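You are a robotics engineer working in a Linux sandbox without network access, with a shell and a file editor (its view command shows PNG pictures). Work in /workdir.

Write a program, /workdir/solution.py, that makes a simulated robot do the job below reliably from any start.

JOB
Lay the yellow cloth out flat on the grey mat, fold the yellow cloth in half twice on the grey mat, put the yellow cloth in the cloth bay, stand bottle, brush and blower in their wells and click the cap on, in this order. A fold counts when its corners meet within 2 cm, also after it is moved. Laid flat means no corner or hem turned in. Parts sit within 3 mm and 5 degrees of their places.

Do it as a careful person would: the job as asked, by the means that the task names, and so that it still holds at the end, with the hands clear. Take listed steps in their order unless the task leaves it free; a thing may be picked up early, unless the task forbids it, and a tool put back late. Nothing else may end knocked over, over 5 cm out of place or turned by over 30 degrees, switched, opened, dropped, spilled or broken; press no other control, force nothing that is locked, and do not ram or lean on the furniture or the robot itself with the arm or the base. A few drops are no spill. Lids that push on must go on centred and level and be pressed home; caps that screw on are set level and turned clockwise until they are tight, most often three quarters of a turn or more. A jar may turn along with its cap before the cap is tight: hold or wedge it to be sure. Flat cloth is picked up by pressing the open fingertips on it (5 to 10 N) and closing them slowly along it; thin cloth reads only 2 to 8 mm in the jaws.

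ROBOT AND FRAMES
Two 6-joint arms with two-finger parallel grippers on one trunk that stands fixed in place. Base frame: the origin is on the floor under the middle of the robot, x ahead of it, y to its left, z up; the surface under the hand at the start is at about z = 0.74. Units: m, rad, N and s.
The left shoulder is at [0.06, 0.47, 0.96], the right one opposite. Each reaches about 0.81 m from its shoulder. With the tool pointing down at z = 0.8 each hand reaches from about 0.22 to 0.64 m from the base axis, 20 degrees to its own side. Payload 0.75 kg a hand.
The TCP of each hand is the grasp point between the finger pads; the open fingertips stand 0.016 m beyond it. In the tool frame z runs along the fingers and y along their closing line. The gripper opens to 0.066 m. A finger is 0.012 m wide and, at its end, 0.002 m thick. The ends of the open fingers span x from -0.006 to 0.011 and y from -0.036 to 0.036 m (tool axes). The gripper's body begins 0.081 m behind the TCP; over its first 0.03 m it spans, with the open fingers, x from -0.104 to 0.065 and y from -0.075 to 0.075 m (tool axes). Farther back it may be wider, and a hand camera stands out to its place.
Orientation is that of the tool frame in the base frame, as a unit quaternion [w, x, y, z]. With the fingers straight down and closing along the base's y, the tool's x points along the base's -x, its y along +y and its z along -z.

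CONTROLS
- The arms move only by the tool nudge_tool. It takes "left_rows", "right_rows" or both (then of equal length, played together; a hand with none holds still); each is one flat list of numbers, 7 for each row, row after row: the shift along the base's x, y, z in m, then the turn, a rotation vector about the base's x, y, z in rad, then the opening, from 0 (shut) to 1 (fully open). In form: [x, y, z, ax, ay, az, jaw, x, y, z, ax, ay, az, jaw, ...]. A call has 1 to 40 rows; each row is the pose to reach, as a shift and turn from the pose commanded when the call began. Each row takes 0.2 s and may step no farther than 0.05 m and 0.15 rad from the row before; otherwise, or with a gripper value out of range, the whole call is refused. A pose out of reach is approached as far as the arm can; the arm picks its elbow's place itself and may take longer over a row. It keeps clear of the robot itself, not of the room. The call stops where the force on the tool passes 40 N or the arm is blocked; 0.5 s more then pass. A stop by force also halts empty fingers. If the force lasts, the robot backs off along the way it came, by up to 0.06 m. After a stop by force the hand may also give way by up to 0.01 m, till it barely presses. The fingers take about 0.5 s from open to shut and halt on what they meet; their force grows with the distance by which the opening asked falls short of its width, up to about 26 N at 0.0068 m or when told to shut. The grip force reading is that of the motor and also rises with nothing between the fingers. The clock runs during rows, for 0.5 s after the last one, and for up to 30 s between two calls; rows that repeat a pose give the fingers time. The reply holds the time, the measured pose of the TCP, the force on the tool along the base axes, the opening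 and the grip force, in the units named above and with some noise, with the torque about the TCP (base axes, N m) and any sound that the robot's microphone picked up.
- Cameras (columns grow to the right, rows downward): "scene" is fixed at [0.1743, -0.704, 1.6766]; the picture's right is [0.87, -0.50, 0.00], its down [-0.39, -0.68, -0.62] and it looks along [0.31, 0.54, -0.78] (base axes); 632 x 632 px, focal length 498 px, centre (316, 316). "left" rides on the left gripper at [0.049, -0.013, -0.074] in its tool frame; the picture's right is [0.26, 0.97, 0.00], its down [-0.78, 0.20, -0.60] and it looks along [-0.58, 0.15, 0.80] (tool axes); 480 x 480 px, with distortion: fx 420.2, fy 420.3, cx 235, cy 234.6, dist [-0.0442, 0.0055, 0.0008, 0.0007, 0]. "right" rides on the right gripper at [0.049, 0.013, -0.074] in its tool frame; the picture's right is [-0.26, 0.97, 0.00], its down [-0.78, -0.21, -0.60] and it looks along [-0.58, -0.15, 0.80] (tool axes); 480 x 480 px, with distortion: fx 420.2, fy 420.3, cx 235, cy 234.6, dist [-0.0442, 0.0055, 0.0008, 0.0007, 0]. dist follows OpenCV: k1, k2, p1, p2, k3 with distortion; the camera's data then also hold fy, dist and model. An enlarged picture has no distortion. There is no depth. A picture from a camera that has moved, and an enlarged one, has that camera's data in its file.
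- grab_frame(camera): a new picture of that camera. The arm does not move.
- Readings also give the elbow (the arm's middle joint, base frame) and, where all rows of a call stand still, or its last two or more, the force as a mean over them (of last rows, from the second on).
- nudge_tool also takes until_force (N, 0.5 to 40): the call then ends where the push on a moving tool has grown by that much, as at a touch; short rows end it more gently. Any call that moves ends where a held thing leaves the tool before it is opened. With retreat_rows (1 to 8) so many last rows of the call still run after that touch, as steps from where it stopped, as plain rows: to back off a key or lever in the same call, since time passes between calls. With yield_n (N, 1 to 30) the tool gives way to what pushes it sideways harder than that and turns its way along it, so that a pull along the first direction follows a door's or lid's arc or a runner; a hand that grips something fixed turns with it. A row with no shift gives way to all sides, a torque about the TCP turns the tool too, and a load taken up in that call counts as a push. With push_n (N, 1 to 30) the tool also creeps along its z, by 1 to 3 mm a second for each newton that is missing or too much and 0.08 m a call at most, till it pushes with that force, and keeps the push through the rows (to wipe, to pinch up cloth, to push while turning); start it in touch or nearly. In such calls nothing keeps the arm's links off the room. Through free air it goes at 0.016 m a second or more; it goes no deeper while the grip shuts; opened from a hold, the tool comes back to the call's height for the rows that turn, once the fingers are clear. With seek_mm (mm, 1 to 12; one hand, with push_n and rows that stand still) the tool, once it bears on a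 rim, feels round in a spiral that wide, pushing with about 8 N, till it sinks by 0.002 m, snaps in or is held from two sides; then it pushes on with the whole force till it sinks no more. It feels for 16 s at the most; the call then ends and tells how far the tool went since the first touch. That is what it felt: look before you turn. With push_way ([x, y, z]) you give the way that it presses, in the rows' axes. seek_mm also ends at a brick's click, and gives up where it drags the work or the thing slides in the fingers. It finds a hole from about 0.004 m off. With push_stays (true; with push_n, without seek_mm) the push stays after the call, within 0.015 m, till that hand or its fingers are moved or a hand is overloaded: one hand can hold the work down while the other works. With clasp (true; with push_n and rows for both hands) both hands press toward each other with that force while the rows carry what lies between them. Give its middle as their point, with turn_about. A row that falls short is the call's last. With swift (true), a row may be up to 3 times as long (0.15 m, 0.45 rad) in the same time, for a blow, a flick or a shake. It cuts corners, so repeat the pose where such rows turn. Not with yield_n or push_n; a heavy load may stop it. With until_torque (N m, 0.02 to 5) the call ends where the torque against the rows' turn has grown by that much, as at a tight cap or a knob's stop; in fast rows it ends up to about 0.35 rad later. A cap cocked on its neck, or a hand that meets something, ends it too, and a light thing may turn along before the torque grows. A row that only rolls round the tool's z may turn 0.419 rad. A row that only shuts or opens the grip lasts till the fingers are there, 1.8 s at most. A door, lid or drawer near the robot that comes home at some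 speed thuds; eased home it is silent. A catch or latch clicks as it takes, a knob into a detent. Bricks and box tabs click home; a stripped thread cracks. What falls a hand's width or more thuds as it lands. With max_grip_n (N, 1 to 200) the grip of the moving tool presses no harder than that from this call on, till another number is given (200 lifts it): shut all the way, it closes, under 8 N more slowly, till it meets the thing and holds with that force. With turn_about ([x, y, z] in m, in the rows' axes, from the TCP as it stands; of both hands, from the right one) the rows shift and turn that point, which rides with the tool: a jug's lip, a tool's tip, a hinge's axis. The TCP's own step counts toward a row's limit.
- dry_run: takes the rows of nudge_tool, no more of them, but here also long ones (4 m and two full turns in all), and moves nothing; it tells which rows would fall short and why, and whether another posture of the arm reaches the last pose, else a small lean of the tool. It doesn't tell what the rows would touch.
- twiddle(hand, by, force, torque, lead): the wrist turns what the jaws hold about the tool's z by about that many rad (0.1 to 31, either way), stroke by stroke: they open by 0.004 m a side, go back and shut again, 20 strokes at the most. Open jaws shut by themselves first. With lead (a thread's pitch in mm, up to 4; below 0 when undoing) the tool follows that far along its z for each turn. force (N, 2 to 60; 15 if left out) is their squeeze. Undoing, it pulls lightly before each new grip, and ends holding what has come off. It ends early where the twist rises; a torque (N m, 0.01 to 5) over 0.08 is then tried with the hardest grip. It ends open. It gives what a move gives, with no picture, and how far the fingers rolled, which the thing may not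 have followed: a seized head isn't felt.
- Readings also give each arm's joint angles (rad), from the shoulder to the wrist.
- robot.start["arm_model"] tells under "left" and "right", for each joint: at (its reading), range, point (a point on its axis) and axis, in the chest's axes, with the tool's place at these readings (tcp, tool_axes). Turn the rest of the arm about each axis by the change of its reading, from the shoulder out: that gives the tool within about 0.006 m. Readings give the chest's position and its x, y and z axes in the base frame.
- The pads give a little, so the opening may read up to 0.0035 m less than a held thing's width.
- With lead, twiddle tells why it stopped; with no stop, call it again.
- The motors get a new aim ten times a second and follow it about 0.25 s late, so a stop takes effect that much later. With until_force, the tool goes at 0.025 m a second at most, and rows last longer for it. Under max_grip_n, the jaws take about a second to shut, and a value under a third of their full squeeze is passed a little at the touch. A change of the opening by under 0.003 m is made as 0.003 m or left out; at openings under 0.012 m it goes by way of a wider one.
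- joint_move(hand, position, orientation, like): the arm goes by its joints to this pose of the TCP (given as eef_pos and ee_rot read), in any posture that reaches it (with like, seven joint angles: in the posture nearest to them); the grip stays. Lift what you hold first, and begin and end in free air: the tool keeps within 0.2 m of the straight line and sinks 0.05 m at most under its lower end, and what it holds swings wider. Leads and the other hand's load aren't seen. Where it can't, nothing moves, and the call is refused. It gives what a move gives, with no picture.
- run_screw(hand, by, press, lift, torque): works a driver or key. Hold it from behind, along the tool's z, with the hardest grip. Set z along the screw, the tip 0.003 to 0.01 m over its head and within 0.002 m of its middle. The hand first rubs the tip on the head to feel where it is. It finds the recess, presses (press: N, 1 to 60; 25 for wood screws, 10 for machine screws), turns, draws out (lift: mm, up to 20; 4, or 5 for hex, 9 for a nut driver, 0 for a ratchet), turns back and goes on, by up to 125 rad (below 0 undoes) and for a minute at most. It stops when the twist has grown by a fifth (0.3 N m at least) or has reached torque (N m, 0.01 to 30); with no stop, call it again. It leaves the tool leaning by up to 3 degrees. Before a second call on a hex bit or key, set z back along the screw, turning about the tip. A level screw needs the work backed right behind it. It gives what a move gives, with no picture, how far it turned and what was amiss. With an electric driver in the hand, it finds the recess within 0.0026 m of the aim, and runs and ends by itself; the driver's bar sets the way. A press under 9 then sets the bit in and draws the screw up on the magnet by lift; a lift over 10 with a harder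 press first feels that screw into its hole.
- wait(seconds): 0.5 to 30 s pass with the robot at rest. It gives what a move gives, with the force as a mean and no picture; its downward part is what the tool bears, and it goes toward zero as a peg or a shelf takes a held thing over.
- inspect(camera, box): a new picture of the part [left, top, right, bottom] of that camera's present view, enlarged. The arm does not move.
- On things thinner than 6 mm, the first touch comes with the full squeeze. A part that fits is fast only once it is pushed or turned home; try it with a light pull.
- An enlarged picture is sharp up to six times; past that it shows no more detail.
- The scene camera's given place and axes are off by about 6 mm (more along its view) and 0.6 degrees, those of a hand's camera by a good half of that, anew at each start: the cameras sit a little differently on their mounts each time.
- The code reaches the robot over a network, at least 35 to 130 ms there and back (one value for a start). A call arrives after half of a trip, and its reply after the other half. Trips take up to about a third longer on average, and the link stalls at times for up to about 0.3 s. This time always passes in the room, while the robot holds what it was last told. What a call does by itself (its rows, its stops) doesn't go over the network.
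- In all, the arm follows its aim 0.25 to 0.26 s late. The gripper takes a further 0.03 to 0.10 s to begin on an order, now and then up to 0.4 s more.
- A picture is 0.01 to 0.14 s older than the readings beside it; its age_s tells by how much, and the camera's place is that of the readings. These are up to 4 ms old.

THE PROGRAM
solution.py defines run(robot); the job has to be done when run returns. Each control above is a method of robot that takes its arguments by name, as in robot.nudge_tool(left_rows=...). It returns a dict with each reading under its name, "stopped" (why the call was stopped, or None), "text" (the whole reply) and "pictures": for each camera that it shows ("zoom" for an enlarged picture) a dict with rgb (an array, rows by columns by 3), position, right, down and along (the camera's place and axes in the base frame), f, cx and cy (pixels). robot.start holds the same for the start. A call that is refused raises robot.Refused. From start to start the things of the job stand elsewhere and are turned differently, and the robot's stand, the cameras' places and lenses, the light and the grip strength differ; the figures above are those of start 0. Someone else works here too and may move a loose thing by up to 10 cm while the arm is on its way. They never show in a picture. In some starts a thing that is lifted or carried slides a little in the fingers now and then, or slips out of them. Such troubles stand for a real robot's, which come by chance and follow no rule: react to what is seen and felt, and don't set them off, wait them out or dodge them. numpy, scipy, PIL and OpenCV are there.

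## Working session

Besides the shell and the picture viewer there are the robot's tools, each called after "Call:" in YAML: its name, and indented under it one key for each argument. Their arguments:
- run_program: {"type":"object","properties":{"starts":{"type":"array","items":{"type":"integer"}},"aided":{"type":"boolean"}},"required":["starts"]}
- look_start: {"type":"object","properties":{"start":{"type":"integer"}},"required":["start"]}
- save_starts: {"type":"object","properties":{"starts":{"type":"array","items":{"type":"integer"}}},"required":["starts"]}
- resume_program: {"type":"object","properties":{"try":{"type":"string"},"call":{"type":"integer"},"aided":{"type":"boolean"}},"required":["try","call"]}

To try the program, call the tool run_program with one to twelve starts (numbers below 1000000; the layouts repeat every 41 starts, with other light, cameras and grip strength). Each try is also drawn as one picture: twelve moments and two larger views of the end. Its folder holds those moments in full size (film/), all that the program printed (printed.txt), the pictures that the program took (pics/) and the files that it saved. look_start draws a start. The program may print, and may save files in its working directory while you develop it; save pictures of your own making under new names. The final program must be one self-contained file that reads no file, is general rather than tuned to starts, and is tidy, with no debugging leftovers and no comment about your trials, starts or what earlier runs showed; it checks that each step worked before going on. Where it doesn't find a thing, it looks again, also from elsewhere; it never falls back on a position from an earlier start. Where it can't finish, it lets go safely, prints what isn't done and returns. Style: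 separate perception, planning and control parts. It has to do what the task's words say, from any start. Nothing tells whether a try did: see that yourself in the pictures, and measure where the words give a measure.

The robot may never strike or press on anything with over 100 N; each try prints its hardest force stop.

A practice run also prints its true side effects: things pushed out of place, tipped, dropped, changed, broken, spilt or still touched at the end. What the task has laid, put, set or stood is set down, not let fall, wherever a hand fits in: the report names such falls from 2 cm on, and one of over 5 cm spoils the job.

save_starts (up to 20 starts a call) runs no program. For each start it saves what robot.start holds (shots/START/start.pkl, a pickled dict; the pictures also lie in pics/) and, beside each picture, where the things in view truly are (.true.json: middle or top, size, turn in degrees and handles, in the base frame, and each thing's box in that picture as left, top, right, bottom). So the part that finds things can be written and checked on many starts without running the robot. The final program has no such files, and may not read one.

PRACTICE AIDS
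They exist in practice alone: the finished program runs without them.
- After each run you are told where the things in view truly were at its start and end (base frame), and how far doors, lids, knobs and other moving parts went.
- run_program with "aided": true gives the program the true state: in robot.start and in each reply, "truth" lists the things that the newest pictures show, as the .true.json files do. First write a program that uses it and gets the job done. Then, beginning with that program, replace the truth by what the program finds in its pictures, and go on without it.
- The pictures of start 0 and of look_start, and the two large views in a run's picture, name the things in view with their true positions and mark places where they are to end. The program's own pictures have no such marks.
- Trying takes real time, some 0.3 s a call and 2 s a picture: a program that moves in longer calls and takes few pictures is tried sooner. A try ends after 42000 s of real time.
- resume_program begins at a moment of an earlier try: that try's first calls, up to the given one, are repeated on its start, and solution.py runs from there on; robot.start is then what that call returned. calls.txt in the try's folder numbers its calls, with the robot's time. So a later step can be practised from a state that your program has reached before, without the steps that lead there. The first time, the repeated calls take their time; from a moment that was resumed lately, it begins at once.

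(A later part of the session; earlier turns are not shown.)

```bash
cd /workdir; cat src/l_plan_cloth.py
```

```text
# ======================================================================================================
# Planning: holding and laying the cloth
# ======================================================================================================
LEANS = np.array([LEVEL] + [size * heading(k * np.pi / 6) for size in np.arange(0.08, 1.15, 0.08) for k in range(12)])


class Hold:
    """Where the fingertips are, the bearing that the hand faces, and the level vector that its fingers lean to."""

    def __init__(self, tip, facing, lean=LEVEL):
        self.tip, self.facing, self.lean = np.asarray(tip, float), facing, lean
        turn = rot_exp(np.cross(lean, UP)) @ tool_turn(facing)
        self.pose = Pose(self.tip - turn @ TIP, turn)

    @staticmethod
    def of(hand, pose):
        level = at_height(pose.r[:, 2], 0)
        lean = unit(level) * np.arctan2(norm(level), -pose.r[2, 2])
        home = bearing(pose.p - SHOULDER[hand])
        facing = bearing(-rot_exp(np.cross(UP, lean)) @ pose.r[:, 0])
        return Hold(pose(TIP), home + wrap(facing - home), lean)

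    def at(self, tip, lean=None):
        return Hold(tip, self.facing, self.lean if lean is None else lean)

    def towards(self, other, t):
        return Hold(*(a + t * (b - a) for a, b in zip((self.tip, self.facing, self.lean), (other.tip, other.facing, other.lean))))


def plan_pinch(room, hand, point, facing, slop=0.0, turn=0.0, joints=None, both_ways=True):
    """A hold with both fingertips level at the point, and its cost; None if there is none.

    The hand faces `facing` or its opposite within `slop`, and must be able to turn by `turn` afterwards."""
    home, options = bearing(point - SHOULDER[hand]), []
    for flip in (0, np.pi) if both_ways else (0,):
        for off in 0.15 * np.arange(-int(slop / 0.15), int(slop / 0.15) + 1):
            roll = wrap(facing + flip + off - home)
            twist = 0.12 * (abs(roll) + abs(roll + turn)) + 2 * max(0, abs(roll) - 2.2, abs(roll + turn) - 2.2)
            options += [(2 * abs(off) + abs(tilt) + twist, home + roll, tilt) for tilt in np.arange(-0.6, 0.85, 0.1)]
    for cost, facing, tilt in sorted(options):
        hold = Hold(point, facing, tilt * heading(facing))
        if all(room.admits(hand, pose, 0.045, 0.008, joints) is not None for pose in (hold.pose, hover_over(hold))):
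            return hold, cost
    return None


def hover_over(hold):
    return hold.pose.shifted(-0.05 * hold.pose.r[:, 2])


def plan_tip_pinch(room, hand, tip, across, turn=0.0, joints=None):
    """Pinch a tip from its two sides, or else along it with the outer finger just beyond it."""
    if across:
        return plan_pinch(room, hand, tip.point - 0.018 * tip.out, bearing(tip.out), 0.95, turn, joints)
    return plan_pinch(room, hand, tip.point - 0.013 * tip.out, bearing(tip.out) + np.pi / 2, 0.5, turn, joints)


def plan_fold_pinches(room, points, turn, flips=(0, np.pi)):
    """Holds at two points that close across the line between them, leaned apart as far as the arms need."""
    inward = {hand: SIDE[hand] * unit(points["left"] - points["right"]) for hand in HANDS}
    options = {hand: [] for hand in HANDS}
    for hand, point in points.items():
        home = bearing(point - SHOULDER[hand])
        for roll in (wrap(bearing(inward[hand]) + flip - home) for flip in flips):
            twist = 0.12 * (abs(roll) + abs(roll + turn)) + 2 * max(0, abs(roll) - 2.4, abs(roll + turn) - 2.2)
            for lean in np.arange(-0.2, 0.95, 0.1):
                hold = Hold(point, home + roll, lean * inward[hand])
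                ends = [room.admits(hand, pose, 0.04, 0.008) for pose in (hold.pose, hover_over(hold))]
                if all(q is not None for q in ends):
                    options[hand].append((twist + (2 if hand == "left" else 1) * (abs(lean) + lean ** 2), hold, ends[0]))
    for left, right in sorted(product(*options.values()), key=lambda pair: pair[0][0] + pair[1][0]):
        if room.arms_apart({"left": left[2], "right": right[2]}) >= ARM_GAP + 0.015:
            return {"left": left[1], "right": right[1]}
    raise Failed("the cloth is out of reach")


def clear_hold(room, hand, hold, last=LEVEL, joints=None):
    """The hold, leaned no more than reach and clearance need; with the added lean and the joint readings."""
    for extra in LEANS[np.argsort(norm(LEANS) + 0.5 * norm(LEANS - last))]:
        leaned = hold.at(hold.tip, hold.lean + extra)
        q = room.admits(hand, leaned.pose, 0.022, 0.008, joints)
        if q is not None:
            return leaned, extra, q
    raise Failed(f"the {hand} hand cannot hold the cloth there")


def blend(first, last, t):
    """Holds on the way between two stages; two hands swing round their middle."""
    holds = {hand: first[hand].towards(hold, t) for hand, hold in last.items()}
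    if len(holds) == 1:
        return holds
    a, b, now = (at_height(stage["left"].tip - stage["right"].tip, 0) for stage in (first, last, holds))
    line = heading(bearing(a) + t * wrap(bearing(b) - bearing(a))) * ((1 - t) * norm(a) + t * norm(b))
    return {hand: hold.at(hold.tip - SIDE[hand] * (line - now) / 2) for hand, hold in holds.items()}


def plan_carry(room, joints, stages):
    """Poses that take the hands from their joint readings through stages of holds."""
    last = {hand: Hold.of(hand, room.calibration.arm[hand].tool(joints[hand])) for hand in stages[0]}
    poses, extras = {hand: [] for hand in last}, {hand: LEVEL for hand in last}
    for stage in stages:
        steps = 1 + int(max(max(norm(hold.tip - last[hand].tip) / 0.04, abs(hold.facing - last[hand].facing) / 0.25)
                            for hand, hold in stage.items()))
        for t in np.arange(1, steps + 1) / steps:
            holds = blend(last, stage, t)
            middle = np.mean([hold.tip for hold in holds.values()], 0)
            for apart in np.arange(0, 0.9, 0.12):
                found = {hand: clear_hold(room, hand, hold.at(hold.tip, hold.lean + apart * unit(at_height(middle - hold.tip, 0))),
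                                          extras[hand], joints if len(holds) == 1 else None) for hand, hold in holds.items()}
                if len(holds) == 1 or room.arms_apart({hand: found[hand][2] for hand in HANDS}) >= ARM_GAP:
                    break
            for hand, (hold, extras[hand], _) in found.items():
                poses[hand].append(hold.pose)
        last = stage
    return poses


def lay_stages(ends, way, length, travel, trail, fullness=1.6):
    """Stages that lay cloth, hanging `length` below the fingertips, along `way` and keep it taut meanwhile.

    Towards the end the fingers lean back at the cloth by `trail`."""
    angles = np.linspace(0, np.pi / 2, 9)
    curve = [(0.0, 1 + 0.03 / length)] + [(0.06 + 0.94 * np.sin(a) ** (2 / fullness), abs(np.cos(a)) ** (2 / fullness)) for a in angles]
    return [{hand: end.at(end.tip - travel * (1 - along) * way + high * length * UP, end.lean - trail * max(0, 1 - high) * way)
             for hand, end in ends.items()} for along, high in curve]


def can_hold(room, holds):
    try:
        return all(clear_hold(room, hand, hold) for hand, hold in holds.items())
    except Failed:
        return False


def edge_turn(tips):
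    """The turn that brings the edge between the hands' tips across the robot."""
    return wrap(np.pi / 2 - bearing(tips["left"].point - tips["right"].point))


def freshness(tip, worn):
    """Corners that were just held are pleated, and better left to hang."""
    return 1.0 if all(norm(tip.point - point) > 0.05 for point in worn) else 0.55 if tip.square else 0.35


def edge_candidates(outline, worn):
    """Pairs of tips, each with how likely they end one edge of the cloth and are good to hold."""
    pairs = []
    for a, b in permutations(outline.tips, 2):
        edge, span = outline.between(a, b), norm(b.point - a.point)
        if (0.23 if outline.area < 0.45 * CLOTH_SIDE ** 2 else 0.17) < span < 0.345 and len(edge) * outline.CELL < 1.5 * span:
            bulge = np.abs((edge - a.point) @ np.cross(unit(b.point - a.point), UP)).max()
            ends = np.prod([tip.score * (1 + 0.3 * tip.square) * freshness(tip, worn) for tip in (a, b)])
            pairs.append((ends * np.clip((span - 0.05) / 0.24, 0, 1) * np.exp(-(bulge / 0.055) ** 2), a, b))
    return [pair for pair in pairs if pair[0] > 0.07]


def apex_candidates(outline, ends):
    """With two opposite corners lying at `ends`: each of them with the point that lies farthest off their line."""
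    offsets = (outline.points - ends[0]) @ np.cross(unit(ends[1] - ends[0]), UP)
    ends = [outline.tip_near(end) for end in ends]
    apexes = [outline.tip_near(outline.points[k]) for k in (offsets.argmin(), offsets.argmax()) if abs(offsets[k]) > 0.06]
    return [(abs(offsets[apex.index]) * (0.5 + apex.score) * (0.5 + end.score), apex, end)
            for apex in apexes for end in ends if 0.15 < norm(apex.point - end.point) < 0.345]


def choose_pair(room, candidates):
    """The best of the pairs of tips that the hands can take, by hand; or None."""
    best = (0.0, None)
    for quality, a, b in sorted(candidates, key=lambda pair: -pair[0]):
        for tips in ({"left": a, "right": b}, {"left": b, "right": a}):
            turn = edge_turn(tips)
            if abs(turn) < 2.0 and quality > best[0]:
                plans = [plan_tip_pinch(room, hand, tip, not tip.square, turn) for hand, tip in tips.items()]
                if None not in plans and room.arms_apart({hand: room.calibration.arm[hand].joints(plan[0].pose)
                                                          for hand, plan in zip(tips, plans)}) > ARM_GAP:
                    value = quality * np.exp(-0.12 * (abs(turn) + plans[0][1] + plans[1][1]))
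                    best = max(best, (value, tips), key=lambda option: option[0])
    return best[1]


def side_candidates(outline, square, worn):
    """The ends of each side of a cloth that lies about square, with how good they are to hold."""
    tips = [outline.tip_near(outline.points[norm(outline.points - corner).argmin()]) for corner in square.corners]
    worth = [np.exp(-norm(tip.point - corner) / 0.05) * freshness(tip, worn) for tip, corner in zip(tips, square.corners)]
    return [(worth[k - 1] * worth[k], tips[k - 1], tips[k]) for k in range(4)]


def plan_stroke(room, hand, start, end):
    """Holds for the shut fingertips at both ends of a stroke; or None."""
    home = bearing(start - SHOULDER[hand])
    facing = home + wrap(bearing(end - start) + np.pi / 2 - home, np.pi)
    for lean in LEANS[norm(LEANS) < 0.9]:
        first, last = Hold(start, facing, lean), Hold(end, facing, lean)
        if all(room.admits(hand, pose, 0.0, 0.005) is not None for hold in (last, first) for pose in (hold.pose, hover_over(hold))):
            return first, last
    return None


def stroke_start(outline, square, corner):
    """Where a fingertip has a firm hold on the cloth beside a corner."""
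    return outline.points[norm(outline.points - square.corners[corner]).argmin()] - 0.028 * square.outward(16 * corner)


def plan_drag(room, outline, square, middle):
    """Strokes beside the two leading corners that draw the cloth ahead or back, until it lies squared up at `middle`."""
    mat, way, strokes = room.calibration.mat, np.sign((middle - square.pose.p)[0]), {}
    for hand, corner in zip(HANDS, (2, 1) if way > 0 else (3, 0)):
        start = stroke_start(outline, square, corner)
        end = middle + mat.r @ ([way * CLOTH_SIDE / 2, -SIDE[hand] * (CLOTH_SIDE / 2 + 0.001), 0] + square.pose.r.T @ (start - square.corners[corner]))
        options = (plan_stroke(room, hand, start - inset * AHEAD, end - inset * AHEAD) for inset in way * np.arange(0, 0.06, 0.006))
        strokes[hand] = next((stroke for stroke in options if stroke), None)
    if None in strokes.values():
        raise Failed("the cloth's corners are out of reach")
    return strokes


def plan_unskew(room, outline, square):
    """Strokes that draw the two corners of the shorter diagonal apart."""
    length, strokes = 0.004 + 0.45 * CLOTH_SIDE * abs(square.skew), {}
    for hand, corner in zip(HANDS, (3, 1) if square.skew > 0 else (2, 0)):
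        start, out = stroke_start(outline, square, corner), square.outward(16 * corner)
        options = (plan_stroke(room, hand, start - inset * AHEAD, start + length * out - inset * AHEAD) for inset in np.arange(0, 0.08, 0.008))
        strokes[hand] = next((stroke for stroke in options if stroke), None)
    if None in strokes.values():
        raise Failed("the cloth's corners are out of reach")
    return strokes


def plan_plough(room, hand, square, place, joints=None):
    """A hold from which one fingertip can sweep out to a place on the rim while the other holds the cloth; or None."""
    out = square.outward(place)
    start = square.rim[place] - np.clip(2 * square.lack[place] + 0.024, 0.056, 0.09) * out
    home = bearing(start - SHOULDER[hand])
    facing = home + wrap(bearing(out) + np.pi / 2 - home, np.pi)
    for tilt in sorted(np.arange(-0.5, 0.9, 0.1), key=abs):
        first = Hold(start, facing, tilt * heading(facing))
        last = first.at(start + JAW_SPAN / 2 * out)
        if all(room.admits(hand, pose, opening, 0.005, joints) is not None
               for hold, opening in ((last, JAW_SPAN), (first, 0.0)) for pose in (hold.pose, hover_over(hold))):
            return first
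    return None


class Clamp:
    """A hand that comes from the side, for a grip on the cloth's two faces.

    The fingers lean by `lean` to the bearing `azimuth`; with `roll` at a quarter turn, one is over the other."""

    def __init__(self, tip, azimuth, lean, roll):
        self.tip, self.azimuth, self.lean, self.roll = tip, azimuth, lean, roll
        self.pose = Hold(tip, azimuth + roll, lean * heading(azimuth)).pose

    @staticmethod
    def of(hand, pose):
        hold = Hold.of(hand, pose)
        return Clamp(hold.tip, bearing(hold.lean), norm(hold.lean), wrap(hold.facing - bearing(hold.lean)))


class Scoop:
    """The way of a clamp's lower fingertip in under an edge, near the end of a strip that runs along `way`."""

    def __init__(self, edge, inward, way, opening, depth, lean=0.8, slant=0.15):
        self.edge, self.inward, self.way, self.opening, self.depth = edge, inward, way, opening, depth
        self.lean, self.along = lean, np.cos(slant) * inward - np.sin(slant) * way

    def pose(self, depth, height):
        """With the lower fingertip so far inside the edge, and so high over the table."""
        upper = np.cos(self.lean) * self.along + np.sin(self.lean) * UP
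        tip = at_height(self.edge + depth * self.inward, TABLE + height) + (self.opening / 2 + 0.002) * upper
        return Clamp(tip, bearing(self.along), self.lean, np.sign(np.cross(self.inward, self.way)[2]) * np.pi / 2).pose

    @property
    def hover(self):
        return self.pose(-0.025, 0.035)


def plan_scoop(room, hand, *place):
    """The scoop with the first lean and slant that the arm can make."""
    for slant, lean in product((0.15, 0.0, 0.3, -0.15, -0.3), (0.8, 0.7)):
        scoop = Scoop(*place, lean, slant)
        if all(room.admits(hand, pose, scoop.opening, 0.0) is not None
               for pose in (scoop.pose(-0.016, 0.003), scoop.pose(scoop.depth, 0.003), scoop.hover)):
            return scoop
    raise Failed("the cloth's edge is out of reach")


def flip_poses(first, last, count=16):
    """Poses on a high arc from one clamp to another, rolling over on the way."""
    poses = []
    for t in np.arange(1, count + 1) / count:
        cosine, sine = np.cos(np.pi * t), abs(np.sin(np.pi * t))
        along, high = 0.5 - 0.5 * np.sign(cosine) * abs(cosine) ** 1.54, sine ** 1.54
        rolled = 0.5 + 0.5 * np.sign(2 * t - 1) * abs(2 * t - 1) ** 1.3
        poses.append(Clamp(first.tip + along * (last.tip - first.tip) + (0.5 * high * norm(last.tip - first.tip) + 0.006 * sine) * UP,
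                           first.azimuth + along * wrap(last.azimuth - first.azimuth),
                           first.lean + t * (last.lean - first.lean) + 0.3 * high, first.roll + rolled * (last.roll - first.roll)).pose)
    return poses


def plan_flip(room, hand, q, tip, scoop):
    """Poses that take a clamp from the joint readings q to `tip` and turn it over, as fully as the arm can; or None."""
    arm = room.calibration.arm[hand]
    first = Clamp.of(hand, arm.tool(q))
    options = product(np.arange(-0.1, 0.75, 0.1), (0.75, 0.85, 0.95, 1.05), np.arange(0, 0.75, 0.1))
    for slant, lean, short in sorted(options, key=lambda how: abs(how[0] - 0.15) + 0.5 * abs(how[1] - 0.85) + 0.8 * how[2]):
        last = Clamp(tip, bearing(np.cos(slant) * scoop.inward + np.sin(slant) * scoop.way), lean,
                     first.roll + np.sign(first.roll) * (np.pi - short))
        end = arm.joints(last.pose)
        if end is None or abs(end[5]) > 2.85 or arm.joints(last.pose.shifted(0.015 * unit(at_height(tip - SHOULDER[hand], 0)))) is None:
            continue
        if room.clearance(hand, end, 0.02) > 0.003:
            poses = flip_poses(first, last)
            path = straight_path(arm, q, poses)
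            if path is not None and min(room.clearance(hand, step, 0.003) for step in path[::2]) > 0:
                return poses
    return None


def plan_edge_pinch(room, hand, edge, inward, opening):
    """A hold with one fingertip on the table before a thick edge, and the other on top of the cloth."""
    home = bearing(edge - SHOULDER[hand])
    facing = home + wrap(bearing(inward) + np.pi / 2 - home, np.pi)
    for tilt in np.arange(0, 0.7, 0.1):
        hold = Hold(edge + (opening / 2 - 0.008) * inward + 0.003 * UP, facing, (0.02 + 0.006 / opening) * inward + tilt * heading(facing))
        if all(room.admits(hand, pose, opening, 0.005) is not None for pose in (hold.pose.shifted(0.03 * inward), hover_over(hold), hold.pose)):
            return hold
    raise Failed("the cloth's edge is out of reach")


def room_ahead(room, ys, gap):
    """How far ahead cloth may come at these places across the robot, with a gap to the leaflet."""
    normal, foot = room.leaflet.r[:, 0], room.leaflet.p
    return min(foot[0] - (gap + (y - foot[1]) * normal[1]) / normal[0] for y in ys)


def cloth_place(room, way):
    """The farthest (way 1) or nearest (-1) place for the flat cloth's middle: on the mat, and where both hands reach."""
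    mat = room.calibration.mat
    y = np.clip(-0.06, mat.p[1] - 0.03, mat.p[1] + 0.03)
    reached = SHOULDER["left"][0] + np.sqrt(0.69 ** 2 - (SHOULDER["left"][1] - y - CLOTH_SIDE / 2 + 0.02) ** 2) + 0.03
    far = min(mat.p[0] + 0.03, max(mat.p[0] - 0.022, reached - CLOTH_SIDE / 2),
              room_ahead(room, y + CLOTH_SIDE / 2 * np.array([1, -1]), 0.018) - CLOTH_SIDE / 2)
    near = mat.p[0] - 0.034
    return np.array([max(far, near) if way > 0 else near, y, TABLE])


def draw_goal(room, square, way, length):
    """Where to draw the cloth to; for a draw of this length back towards the robot it may leave the mat."""
    goal = cloth_place(room, way)
    if way < 0:
        goal[0] = max(min(goal[0], square.pose.p[0] - length), goal[0] - 0.028, 0.392)
    return goal


def strip_place(room):
    """Where the middle of the first fold is to lie, for the strip to be on the mat and both its ends in reach."""
    mat = room.calibration.mat
    y = min(-0.135, mat.p[1] + 0.035)
    x = min(0.44, room_ahead(room, (y, y + CLOTH_SIDE / 2), 0.035) - CLOTH_SIDE / 2)
    return np.array([max(x, mat.p[0] - 0.04, 0.405), y, TABLE])
```

```bash
cd /workdir; sed -n 195,232p src/n_cloth.py; cat src/m_control.py
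```

```text
                return None
            self.pinch_tips({"right": outline.tip_near(self.worn[0])}, {"right": True})
        self.drag("right", place - 0.07 * LEFTWARD + 0.07 * UP, 0.07, 0.5 * LEFTWARD)
        self.middle = place + 0.08 * LEFTWARD
        outline, held = self.outline(["left"], 0.42), at_height(rig.tip("right"), TABLE)
        options = [(tip.score * np.exp(-0.3 * plan[1] - (max(0, apart - 0.2) / 0.12) ** 2), tip) for tip in outline.tips
                   for apart in [norm(tip.point - held)] if apart > 0.09
                   for plan in [plan_tip_pinch(self.room, "left", tip, True, 0.0, rig.joints)] if plan]
        if not options:
            raise Failed("no second corner is in reach")
        tip = max(options, key=lambda option: option[0])[1]
        self.pinch_tips({"left": tip}, {"left": True})
        return outline

    def drag(self, hand, goal, lift, lean=LEVEL):
        """Lift a held tip and draw it to the goal, where it points to the right."""
        hold = self.holds()[hand]
        home = bearing(goal - SHOULDER[hand])
        end = Hold(goal, np.clip(hold.facing + wrap(-np.pi / 2 - hold.facing - self.held[hand]), home - 1.9, home + 1.9), lean)
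        ways = [hold.towards(end, t) for t in (0.25, 0.7)]
        self.carry([{hand: way.at(at_height(way.tip, TABLE + lift))} for way in ways] + [{hand: end}])

    def stretch(self, middle, way):
        """Draw the two held corners apart until the cloth between them is taut. Gives their distance."""
        self.carry([self.corner_holds(middle, way, max(0.2, min(self.span(), 0.27)), 0.1)])
        for _ in range(10):
            before = self.span()
            self.rig.grip({"left": 0.0}, 10, push_n=3, push_way=[0, 1, 0])
            if not all(self.grips(hand) for hand in HANDS):
                raise Failed("the cloth slipped out")
            if self.span() < before + 0.006 or self.span() > 0.35:
                break
        return self.span()

    def spread_once(self, outline, square):
        """Take two corners, let the cloth hang from them, and lay it towards the robot."""
        if square is not None:
            candidates = side_candidates(outline, square, self.worn)
# ======================================================================================================
# Control: moving the arms and taking pictures
# ======================================================================================================
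class Rig:
    """The robot. It follows paths of joint readings, with each joint's aim led by its sag and friction."""
    ROW_TIME, ROW_SHIFT, ROW_TURN, CALL_ROWS = 0.2, 0.048, 0.145, 40

    def __init__(self, robot):
        self.robot = robot
        self.calibration = self.room = None
        self.slack = {hand: np.zeros(6) for hand in HANDS}  # where each aim lies within its joint's friction, -1 to 1
        self.press = {hand: np.zeros(6) for hand in HANDS}  # how far each aim lies beyond that, against a touch
        self.load = {hand: None for hand in HANDS}
        self.sounds = []
        self.read(robot.start)
        self.jaw = {hand: float(np.clip(self.opening[hand] / JAW_SPAN, 0, 1)) for hand in HANDS}

    def read(self, reply):
        self.reply = reply
        self.listen(reply)
        self.joints = {hand: np.array(reply[hand + "_joint angles"])[[0, 1, 3, 4, 5, 6]]
                       * [SIDE[hand], 1, 1, SIDE[hand], 1, SIDE[hand]] for hand in HANDS}
        self.opening = {hand: reply[hand + "_opening"] for hand in HANDS}
        self.force = {hand: np.array(reply.get(hand + "_mean force", reply[hand + "_wrist_force"])) for hand in HANDS}

    def listen(self, reply):
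        if reply.get("heard"):
            self.sounds.append(str(reply["heard"]))

    def arm(self, hand):
        return self.calibration.arm[hand] if self.calibration else ArmModel(hand, np.zeros(18))

    def tool(self, hand):
        return self.arm(hand).tool(self.joints[hand])

    def tip(self, hand):
        return self.tool(hand)(TIP)

    def view(self, camera, picture):
        view = View(camera, picture, self.joints, self.opening)
        if self.calibration:
            view.pose = self.calibration.camera_pose(view)
        return view

    def look(self, camera, box=None):
        if box is None:
            reply = self.robot.grab_frame(camera=camera)
        else:
            reply = self.robot.inspect(camera=camera, box=[int(round(edge)) for edge in box])
        self.listen(reply)
        return self.view(camera, next(iter(reply["pictures"].values())))

    def wait(self, seconds):
        self.read(self.robot.wait(seconds=seconds))

    def aim(self, hand, q):
        sag, friction = servo_lead(hand, q)
        return q + sag + 0.9 * friction * self.slack[hand]

    def timed(self, paths, speed):
        """The paths at one point a row, eased in and out."""
        costs = []
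        for hand, path in paths.items():
            poses = [forward(hand, q) for q in path]
            gaps = np.array([a.gap(b) for a, b in zip(poses, poses[1:])])
            costs += [gaps[:, 0] / speed, gaps[:, 1] / min(0.65, 8 * speed), np.abs(np.diff(path, axis=0)).max(1) / 0.9]
        clock = np.r_[0, np.cumsum(np.max(costs, 0) / self.ROW_TIME + 1e-6)]
        ramp = 2.5 if speed > 0.06 else 1.0
        for count in range(1, 2000):
            pace = np.minimum(1, np.minimum(np.arange(count) + 1, count - np.arange(count)) / ramp)
            if pace.sum() >= clock[-1]:
                break
        places = np.interp(np.cumsum(pace) / pace.sum() * clock[-1], clock, np.arange(len(clock)))
        return {hand: resample(path, places) for hand, path in paths.items()}

    def play(self, tracks, jaws=None, **options):
        """Send the hands through joint readings, one a row. `jaws`: an opening for each row, by hand."""
        count = len(next(iter(tracks.values())))
        aims = {}
        for hand, track in tracks.items():
            last = self.joints[hand]
            aims[hand] = [np.r_[self.aim(hand, last) + self.press[hand], self.jaw[hand]]]
            for q, jaw in zip(track, (jaws or {}).get(hand, [self.jaw[hand]] * count)):
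                self.slack[hand] = np.clip(self.slack[hand] + (q - last) / 0.0012, -1, 1)
                aims[hand].append(np.r_[self.aim(hand, q), jaw])
                last = q
            self.press[hand] = np.zeros(6)
        places = [0.0]
        for k in range(count):
            gaps = np.array([forward(hand, rows[k]).gap(forward(hand, rows[k + 1])) for hand, rows in aims.items()])
            pieces = int((gaps / [self.ROW_SHIFT, self.ROW_TURN]).max()) + 1
            places += list(k + np.arange(1, pieces + 1) / pieces)
        aims = {hand: resample(rows, places) for hand, rows in aims.items()}
        for first in range(0, len(places) - 1, self.CALL_ROWS):
            rows = {}
            for hand, part in aims.items():
                origin = forward(hand, part[first])
                rows[hand] = [(pose.p - origin.p, rot_log(pose.r @ origin.r.T), row[6])
                              for row in part[first + 1:first + 1 + self.CALL_ROWS] for pose in [forward(hand, row)]]
            if self.send(rows, **options):
                break
        return self.reply["stopped"]

    def send(self, rows, **options):
        """One call with rows of (shift, turn, opening) by hand. Gives why it was stopped, or None."""
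        flat = {hand + "_rows": [float(v) for shift, turn, jaw in part for v in (*shift, *turn, np.clip(jaw, 0, 1))]
                for hand, part in rows.items()}
        self.read(self.robot.nudge_tool(**flat, **options))
        for hand, part in rows.items():
            self.jaw[hand] = float(part[-1][2])
        return self.reply["stopped"]

    def follow(self, paths, speed=0.2, hold=0, jaws=None, **options):
        """Follow paths together; `jaws` are openings taken up on the way."""
        tracks = {hand: np.vstack([track] + [track[-1]] * hold) for hand, track in self.timed(stretch_paths(paths), speed).items()}
        rows = {hand: [jaw] * len(tracks[hand]) for hand, jaw in (jaws or {}).items()}
        return self.play(tracks, rows, **options)

    def glide(self, poses, speed=0.15, **options):
        """Move along straight lines. `poses`: for each hand a list of the same length."""
        last, counts = {hand: self.tool(hand) for hand in poses}, []
        for stage in zip(*poses.values()):
            counts.append(max(steps_between(last[hand], pose) for hand, pose in zip(poses, stage)))
            last = dict(zip(poses, stage))
        paths = {hand: straight_path(self.arm(hand), self.joints[hand], way, counts) for hand, way in poses.items()}
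        if any(path is None for path in paths.values()):
            raise Failed("a pose is out of reach")
        return self.follow(paths, speed, **options)

    def shift(self, shifts, speed, jaws=None):
        """Shift each hand by the first of its shifts that it can reach; failing that, as far as the arm gets."""
        poses = {hand: next(([pose] for by in options for pose in [self.tool(hand).shifted(by)]
                             if straight_path(self.arm(hand), self.joints[hand], [pose]) is not None), None)
                 for hand, options in shifts.items()}
        try:
            if None not in poses.values():
                return self.glide(poses, speed, jaws=jaws)
        except Failed:
            pass
        return self.send({hand: [(t * options[0], LEVEL, (jaws or self.jaw)[hand]) for t in np.linspace(0.2, 1, 5)]
                          for hand, options in shifts.items()})

    def withdraw(self, hands, by=0.055):
        """Draw the hands back along their fingers, and towards their shoulders if reach demands it."""
        self.shift({hand: [by * (share * unit(at_height(SHOULDER[hand] - tool.p, 0)) - tool.r[:, 2]) for share in np.arange(0, 1.6, 0.2)]
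                    for hand in hands for tool in [self.tool(hand)]}, 0.08)

    def route(self, goals):
        """Stages of paths to the goals: both hands at once if they pass each other, else one after the other."""
        choices = [tee(free_paths(self.room, hand, self.joints[hand], goal, self.opening[hand], self.load[hand]), 1)[0]
                   for hand, goal in goals.items()]
        least = min(0.02, self.room.arms_apart(self.joints) - 0.003, self.room.arms_apart({**self.joints, **goals}) - 0.003)
        for count in (1, None):
            for paths in product(*(islice(copy(choice), count) for choice in choices)):
                paths = dict(zip(goals, paths))
                for groups in ([list(goals)], [[hand] for hand in goals], [[hand] for hand in reversed(goals)]):
                    joints, stages, gap = dict(self.joints), [], np.inf
                    for group in groups:
                        stages.append(stretch_paths({hand: paths[hand] for hand in group}))
                        for step in zip(*stages[-1].values()):
                            joints.update(zip(group, step))
                            gap = min(gap, self.room.arms_apart(joints))
                    if gap >= least:
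                        return stages
        return None

    def travel(self, goals, speed=0.22, jaws=None, **options):
        """Go to joint readings by a free way, if need be by way of the resting poses."""
        if not goals:
            return
        stages = self.route(goals)
        for hand in goals:
            detour = None if stages else self.route({hand: resting_joints(self.room, hand)})
            if detour:
                self.follow(detour[0], speed)
                stages = self.route(goals)
        if not stages:
            raise Failed("the arms have no free way")
        for stage in stages:
            if self.follow(stage, speed, jaws={hand: jaw for hand, jaw in (jaws or {}).items() if hand in stage}, **options):
                raise Failed("an arm was stopped on its way: " + self.reply["stopped"])

    def settle(self, poses, within=0.001, tries=4):
        """Correct the hands' poses in free air until they are there."""
        for _ in range(tries):
            goals = {hand: self.arm(hand).joints(pose, self.joints[hand]) for hand, pose in poses.items()
                     if np.dot(self.tool(hand).gap(pose), [1, 0.06]) > within}
            goals = {hand: np.array([q, q]) for hand, q in goals.items() if q is not None}
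            if not goals:
                break
            self.play(goals)

    def grip(self, jaws, rows=1, **options):
        """Bring the jaws to these openings, evenly over so many rows, with the arms still."""
        return self.send({hand: [(np.zeros(3), np.zeros(3), value) for value in np.linspace(self.jaw[hand], jaw, rows + 1)[1:]]
                          for hand, jaw in jaws.items()}, **options)

    def sight(self, targets, distance, **how):
        """Pictures of a target from each named hand."""
        goals = {}
        for hand, target in targets.items():
            others = {**self.joints, **goals} if goals or len(targets) == 1 else None
            goal = plan_view(self.room, hand, target, distance, others, load=self.load[hand], **how)
            if goal is not None:
                goals[hand] = goal
        return self.look_from(goals)

    def look_from(self, goals):
        """Take the hands to these joint readings, and a picture from each."""
        self.travel(goals, hold=1, jaws={hand: 1.0 for hand in goals if self.load[hand] is None})
        return [self.learn(hand) for hand in goals]

    def learn(self, hand):
        """A picture from a hand. As long as the case is untouched, it also improves the calibration."""
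        view = self.look(hand)
        if self.room.pushed_case is None:
            self.calibration.add(view)
        return view

    def rest(self, *hands):
        self.travel({hand: resting_joints(self.room, hand) for hand in hands})
```

```bash
cd /workdir; cat src/d_cloth.py; cat dev/jobs.py dev/runner.py queue/all.py
```

```text
# ======================================================================================================
# Perception: the leaflet and the cloth
# ======================================================================================================
def ground_grid(corner, shape, cell, z):
    return at_height(np.asarray(corner) + cell * np.stack(np.indices(shape), -1), z)


def top_view(view, ground, arms):
    """The colours that a picture has at these points, and where it shows them unhidden by the robot."""
    pixels = view.project(ground)
    clear = view.shows(ground, 2) & (sample(robot_mask(view, arms).astype(np.float32), pixels) < 0.01)
    return sample(view.colours(), pixels), clear


def find_leaflet(views, calibration):
    """The frame at the middle of the leaflet's foot, with x into the leaflet; None if it is not seen."""
    cell, corner, shape = 0.005, np.array([-0.05, -0.6]), (120, 240)
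    ground = calibration.mat(ground_grid(corner, shape, cell, TABLE))
    white, seen = np.zeros(shape, np.float32), np.zeros(shape, np.float32)
    for view in views:
        colours, clear = top_view(view, ground, calibration.arm)
        table = table_colour(colours[clear])
        if table is not None:
            red, blue, light = (colours - table).transpose(2, 0, 1)
            white += clear & (red > 0.1) & (blue < -0.1) & (blue > -0.6) & (light > 0.05)
            seen += clear
    white /= np.maximum(seen, 1)
    local = ground_grid(-cell * np.array([20, 52]), (41, 105), cell, 0.0)
    best = (0.25, None)
    for yaw in np.radians(np.arange(-24, 25, 1.0)):
        x, y = (local @ rot_z(yaw))[..., :2].transpose(2, 0, 1)
        pattern = np.where((x > -0.02) & (x < 0.015) & (np.abs(y) < LEAFLET_HALF + 0.03), -1.0, 0.0)
        pattern[(x > 0) & (x < 0.015) & (np.abs(y) < LEAFLET_HALF)] = 1
        scores = cv2.matchTemplate(white, pattern.astype(np.float32), cv2.TM_CCORR) / (pattern > 0).sum()
        if scores.max() > best[0]:
            index = np.array(np.unravel_index(scores.argmax(), scores.shape))
            best = (scores.max(), calibration.mat @ Pose(at_height(corner + cell * (index + [20, 52]), 0.0), rot_z(yaw)))
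    return best[1]


class Tip:
    """A point where the cloth's outline turns sharply; `angles` are taken over 12, 30 and 70 mm of the outline."""

    def __init__(self, index, point, out, angles):
        self.index, self.point, self.out, self.angles = index, point, out, angles
        near, middle, far = np.degrees(angles)
        self.square = near < 125 and abs(middle - 90) < 22 and far > 65
        sharp = np.clip((150 - near) / 45, 0.1, 1)
        self.score = sharp * np.clip((135 - middle) / 35, 0.05, 1) * np.clip((150 - far) / 50, 0.2, 1)


class Outline:
    """The cloth's outline on a level plane: what is yellow in every picture that shows it."""
    CELL, CORNER, SHAPE = 0.002, np.array([0.17, -0.75]), (360, 720)

    def __init__(self, views, calibration, z=TABLE + 0.002):
        ground = ground_grid(self.CORNER, self.SHAPE, self.CELL, z)
        on_table = calibration.mat.inv()(ground)[..., 0] > -MAT_HALF - 0.018
        seen, cloth, vivid = np.zeros(self.SHAPE, bool), on_table, np.zeros(self.SHAPE, bool)
        for view in views:
            colours, clear = top_view(view, ground, calibration.arm)
            red, blue = colours[..., 0], colours[..., 1]
            yellow = (blue < -0.36) & (red > -0.08) & (red < 0.45)
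            seen, cloth, vivid = seen | clear, cloth & (yellow | ~clear), vivid | (clear & yellow & (blue < -0.7))
        labels, count = ndimage.label(ndimage.binary_closing(cloth & seen))
        sizes = ndimage.sum(vivid, labels, np.arange(1, count + 1))
        self.found = count > 0 and sizes.max() > 25
        if not self.found:
            return
        self.mask = ndimage.binary_fill_holes(labels == sizes.argmax() + 1)
        self.area = self.mask.sum() * self.CELL ** 2
        self.centre = ground[self.mask].mean(0)
        contours = cv2.findContours(self.mask.astype(np.uint8), cv2.RETR_EXTERNAL, cv2.CHAIN_APPROX_NONE)[0]
        cells = max(contours, key=len)[:, 0, ::-1]
        rim = ndimage.gaussian_filter1d(cells.astype(float), 0.8, axis=0, mode="wrap")
        lengths = np.r_[0, np.cumsum(norm(np.diff(np.vstack([rim, rim[:1]]), axis=0)))]
        rim = resample(np.vstack([rim, rim[:1]]), np.interp(np.arange(0, lengths[-1], 1.0), lengths, np.arange(len(lengths))))
        self.known = ~ndimage.binary_dilation(~seen, iterations=3)[tuple(np.round(rim).astype(int).T)]
        self.points = at_height(self.CORNER + self.CELL * rim, TABLE)
        self.angles = [self.inner_angles(reach) for reach in (0.012, 0.03, 0.07)]
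        self.tips = self.find_tips()

    def inner_angles(self, reach):
        steps = int(round(reach / self.CELL))
        back, on = (unit(np.roll(self.points, s, 0) - self.points) for s in (steps, -steps))
        return np.arctan2(np.cross(on, back)[:, 2], (on * back).sum(1)) % (2 * np.pi), back, on

    def tip_at(self, index):
        _, back, on = self.angles[1]
        return Tip(index, self.points[index], -unit(back[index] + on[index]), [angles[0][index] for angles in self.angles])

    def find_tips(self):
        near, middle, _ = (angles[0] for angles in self.angles)
        turn = near + 0.5 * middle
        clear = ndimage.minimum_filter1d(self.known, 7, mode="wrap")
        peaks = (turn == ndimage.minimum_filter1d(turn, 17, mode="wrap")) & (near < 2.55) & (middle < 2.6) & clear
        return [self.tip_at(index) for index in np.flatnonzero(peaks)]

    def tip_near(self, point):
        """The best tip near a point, or else the nearest place on the outline."""
        near = [tip for tip in self.tips if norm(tip.point - at_height(point, TABLE)) < 0.04]
        return max(near, key=lambda tip: tip.score) if near else self.tip_at(norm(self.points - point).argmin())

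    def gaps(self):
        """The middle of each stretch of the outline that no picture showed, the longest first."""
        labels, count = ndimage.label(~self.known)
        stretches = sorted((self.points[labels == k + 1] for k in range(count)), key=len, reverse=True)
        return [stretch.mean(0) for stretch in stretches if len(stretch) > 4]

    def between(self, a, b):
        """The outline from tip a to tip b, counter-clockwise."""
        return np.roll(self.points, -a.index, 0)[:(b.index - a.index) % len(self.points) + 1]


class Sheet:
    """Four straight edges fitted to an outline. Corners: near right, far right, far left, near left."""

    def __init__(self, outline):
        points = outline.points[outline.known]
        box = at_height(cv2.boxPoints(cv2.minAreaRect(points[:, :2].astype(np.float32))), TABLE)
        corners = box[np.argsort([bearing(corner - box.mean(0)) for corner in box])]
        for _ in range(3):
            starts, ways = corners, unit(np.roll(corners, -1, 0) - corners)
            offsets = np.einsum("nkj,kj->nk", points[:, None] - starts, np.cross(ways, UP))
            owner, lines = np.abs(offsets).argmin(1), []
            for k in range(4):
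                side = points[owner == k] if (owner == k).sum() > 5 else np.roll(corners, -k, 0)[:2]
                vx, vy, x, y = cv2.fitLine((side[:, :2] * 1000).astype(np.float32), cv2.DIST_HUBER, 1.5, 0.01, 0.001)[:, 0]
                lines.append(np.cross([x / 1000, y / 1000, 1], [vx, vy, 0]))
            meetings = np.cross(np.roll(lines, 1, 0), lines)
            if np.abs(meetings[:, 2]).min() > 0.5:
                corners = at_height(meetings[:, :2] / meetings[:, 2:], TABLE)
        self.corners, self.centre = corners, corners.mean(0)
        self.sides = norm(np.roll(corners, -1, 0) - corners)  # right, far, left, near
        self.across = unit(corners[2] + corners[3] - corners[0] - corners[1])
        self.ahead = np.cross(self.across, UP)
        self.ragged = np.abs(offsets).min(1).max()  # the outline's largest departure from the edges
        self.blunt = np.array([norm(points - corner).min() for corner in corners])  # what each corner lacks

    def size_error(self, deep, wide):
        return np.abs(self.sides - [deep, wide, deep, wide]).max()


class Square:
    """What the whole cloth would cover, laid along as much of the outline as it can be; it may be a little skew.

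    Corners: near right, far right, far left, near left. The rim has 16 places from each corner on."""

    def __init__(self, outline, trusted=np.zeros(3)):
        """The edge that faces the direction `trusted` is preferred."""
        points, middles = outline.points[outline.known] - outline.centre, np.arange(-0.08, 0.08, 0.001)

        def two_edges(angle):
            along = points @ heading(angle) - middles[:, None]
            beyond = np.abs(along) - CLOTH_SIDE / 2 + 0.002
            scores = (np.exp(-(beyond / 0.005) ** 2) * (1 + 0.3 * np.sign(along) * (heading(angle) @ trusted))
                      - np.clip(beyond / 0.008 - 1, 0, 1)).sum(1)
            return scores.max(), angle, middles[scores.argmax()]
        yaw = max(np.radians(np.arange(-45, 45, 1.5)), key=lambda angle: two_edges(angle)[0] + two_edges(angle + np.pi / 2)[0])
        scores, angles, offsets = np.transpose([max(two_edges(yaw + quarter + more) for more in np.radians(np.arange(-5, 5.1, 0.25)))
                                                for quarter in (0, np.pi / 2)])
        self.support = scores.sum() * outline.CELL / (4 * CLOTH_SIDE)  # the share of its rim that the outline follows
        signs = np.array([[-1, -1], [1, -1], [1, 1], [-1, 1]])
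        self.corners = outline.centre + at_height((offsets + CLOTH_SIDE / 2 * signs) @ np.linalg.inv([heading(a)[:2] for a in angles]).T, 0)
        self.corners[:, 2] = TABLE
        self.pose = Pose(self.corners.mean(0), rot_z(angles.mean() - np.pi / 4))
        self.skew = angles[1] - angles[0] - np.pi / 2  # above zero, the near right and far left corners are too far apart
        self.rim = np.linspace(self.corners, np.roll(self.corners, -1, 0), 16, endpoint=False).transpose(1, 0, 2).reshape(-1, 3)
        self.lack = norm(self.rim[:, None] - outline.points).min(1)  # how far each place on the rim is from the cloth

    def faults(self, allowed):
        """The corners, and the worst place of each edge between them, where cloth is lacking."""
        edges = [first + 3 + self.lack[first + 3:first + 14].argmax() for first in (0, 16, 32, 48)]
        return ([place for place in (0, 16, 32, 48) if self.lack[place] > allowed + 0.001]
                + [place for place in edges if self.lack[place] > allowed and 3 < place % 16 < 13])

    def outward(self, place):
        corner = 16 * (place // 16)
        return unit((self.rim[place] if place == corner else self.rim[corner + 8]) - self.pose.p)
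class TimeUp(Exception): pass
def begin(limit=600,parts=False):
    global w,pw
    dev_start(d,rig,False); robot.rig=rig
    if parts: watch_parts(d)
    pw=PartWork(rig,d.views); os.environ.get('MOCK') or pw.clear_the_way(); d.p('cleared')
    w=d.work=ClothWork(rig); watch_cloth(d); d.limit=limit
    w.rounds=30; w.travel=.34; w.fullness=1.15; w.plough_lean=.02; w.lead=-.003; w.beyond=0.; w.wider=0.; w.high=.02
    o0=w.outline
    def lim(*a,**kw):
        o=w.last=o0(*a,**kw)
        if d.stage=='spread' and d.clock>d.limit: raise TimeUp
        return o
    w.outline=lim
def rel():
    C=d.cloth()[0]; return r3(C-C.mean(0)*[1,1,0]-[0,0,TABLE])
def pairs(sh):
    """far and near corner pairs of a strip, lower one first"""
    K=d.cloth()[0]; order=np.argsort(K@sh.ahead); return [p[np.argsort(K[p,2])] for p in (order[2:],order[:2])]
def f1(o):
    d.stage='f1'; C0=d.cloth()[0]; w.fold_first(Sheet(o)); o=w.outline(distance=.38); sh=Sheet(o); K=d.cloth()[0]; R=np.array([sh.ahead,sh.across,UP]).T
    d.P('f1 lead',w.lead,'top-bottom far/near',*[r3((K[p[1]]-K[p[0]])@R) for p in pairs(sh)],'sheet',r3(sh.sides),r3(sh.ragged),r3(sh.blunt),d.n); return o,max(norm(K[p[0]]-K[p[1]]) for p in pairs(sh))
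def f2(o,truth=True):
    d.stage='f2'; sh=Sheet(o); far,near=pairs(sh); K0=d.cloth()[0]; R=np.array([sh.ahead,sh.across,UP]).T
    def show(what):
        K=d.cloth()[0]; m=K0[far].mean(0)*[1,1,0]+[0,0,TABLE]; d.p(what,'far',r3((K[far]-m)@R),'near',r3((K[near]-m)@R),[rig.opening[h] for h in HANDS])
    def shift(strip,flips):
        [rig.look(h) for h in HANDS]; show('late'); moved=at_height((d.cloth()[0]-K0)[far].mean(0),0); d.events.append(dict(kind='late',n=d.n,corners=strip.corners,moved=moved,C=d.cloth()[0],far=far)); d.p('far end moved',r3(moved))
        return moved if truth else LEVEL
    def let_out(scoops):
        [rig.look(h) for h in HANDS]; d.zoom(rig.tip('left')-.06*AHEAD-.06*LEFTWARD,.17); show('down'); ClothWork.let_out(w,scoops); rig.look('left'); show('out')
    w.far_end_shift=shift; w.let_out=let_out
    w.fold_second(sh); o=w.outline(distance=.3); K=d.cloth()[0]; sh=Sheet(o); d.zoom(o.centre,.13)
    d.P('f2',(w.beyond,w.wider,w.high),'max',max(misses(K)),'near-far',r3((K[near].mean(0)-K[far].mean(0))@R),'sheet',r3(sh.sides),r3(sh.ragged),r3(sh.blunt),d.n); return o,max(misses(K))/1000
def st(o):
    d.stage='st'; pw.find_case(); w.stow(Sheet(o)); o=w.outline(['right'],.3,BAY_FLOOR+.004); d.P('st max',max(misses(d.cloth()[0])),r3(rig.room.case.inv()(d.cloth()[0]).mean(0)),'outline',r3(np.abs(rig.room.case.inv()(o.points))[:,:2].max(0))); rig.room.bay_filled=True; return o
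def guarded(f,*a):
    try: return f(*a)
    except Failed as e:
        d.P('FAILED',d.stage,e,[x.name for x in traceback.extract_tb(sys.exc_info()[2])[1:] if 'devrun' not in x.filename][-4:])
        try: w.put_down()
        except Failed as e2: d.P('put down failed',e2); w.release(.6)
import sys; sys.path.insert(0,'/workdir/dev')
from devrun import *
def run(robot):
    seed=seed_of(); name=None
    for f in sorted(glob.glob(f'/workdir/queue/{seed}_*.py')):
        try: os.rename(f,f+'.taken'); name=f; break
        except OSError: pass
    code=open(name+'.taken').read() if name else open('/workdir/queue/all.py').read()
    open('job.py','w').write(code); print(name,time.strftime('%X'))
    d=Log(robot); rig=Rig(robot); G=dict(globals(),d=d,rig=rig,robot=robot,seed=seed,rng=np.random.default_rng(seed))
    try: exec(compile(open('/workdir/dev/jobs.py').read(),'jobs.py','exec'),G); exec(compile(code,'job.py','exec'),G)
    except Exception as e:
        d.P('ERR',[(f.filename.split("/")[-1],f.lineno) for f in traceback.extract_tb(sys.exc_info()[2])[1:] if 'devrun' not in f.filename],repr(e))
    finally: d.save()
S=[1,3,6,9,15,17,21,23,25,27,33,39]; k=S.index(seed) if seed in S else 0
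begin(430)
w.fullness=[1.0,1.25,1.6][k%3]; w.plough_lean=[0,.04][k//3%2]; w.lead=[-.003,0.][k%2]
d.P('cfg',w.fullness,w.plough_lean)
while True:
    d.stage='spread'; t=d.clock
    try: o=w.spread(); d.P('FLAT after %d'%(d.clock-t),d.cloth()[1],*true_shape(d.cloth()[0]))
    except TimeUp: o=w.last; d.P('timeup',d.cloth()[1],*true_shape(d.cloth()[0]))
    if o.area<.9*CLOTH_SIDE**2: break
    r=guarded(f1,o)
    if r and r[1]<.035:
        r=guarded(f2,r[0])
        if r and r[1]<.04: guarded(st,r[0]); break
    if d.clock>d.limit-120: break
    w.worn=[]
```

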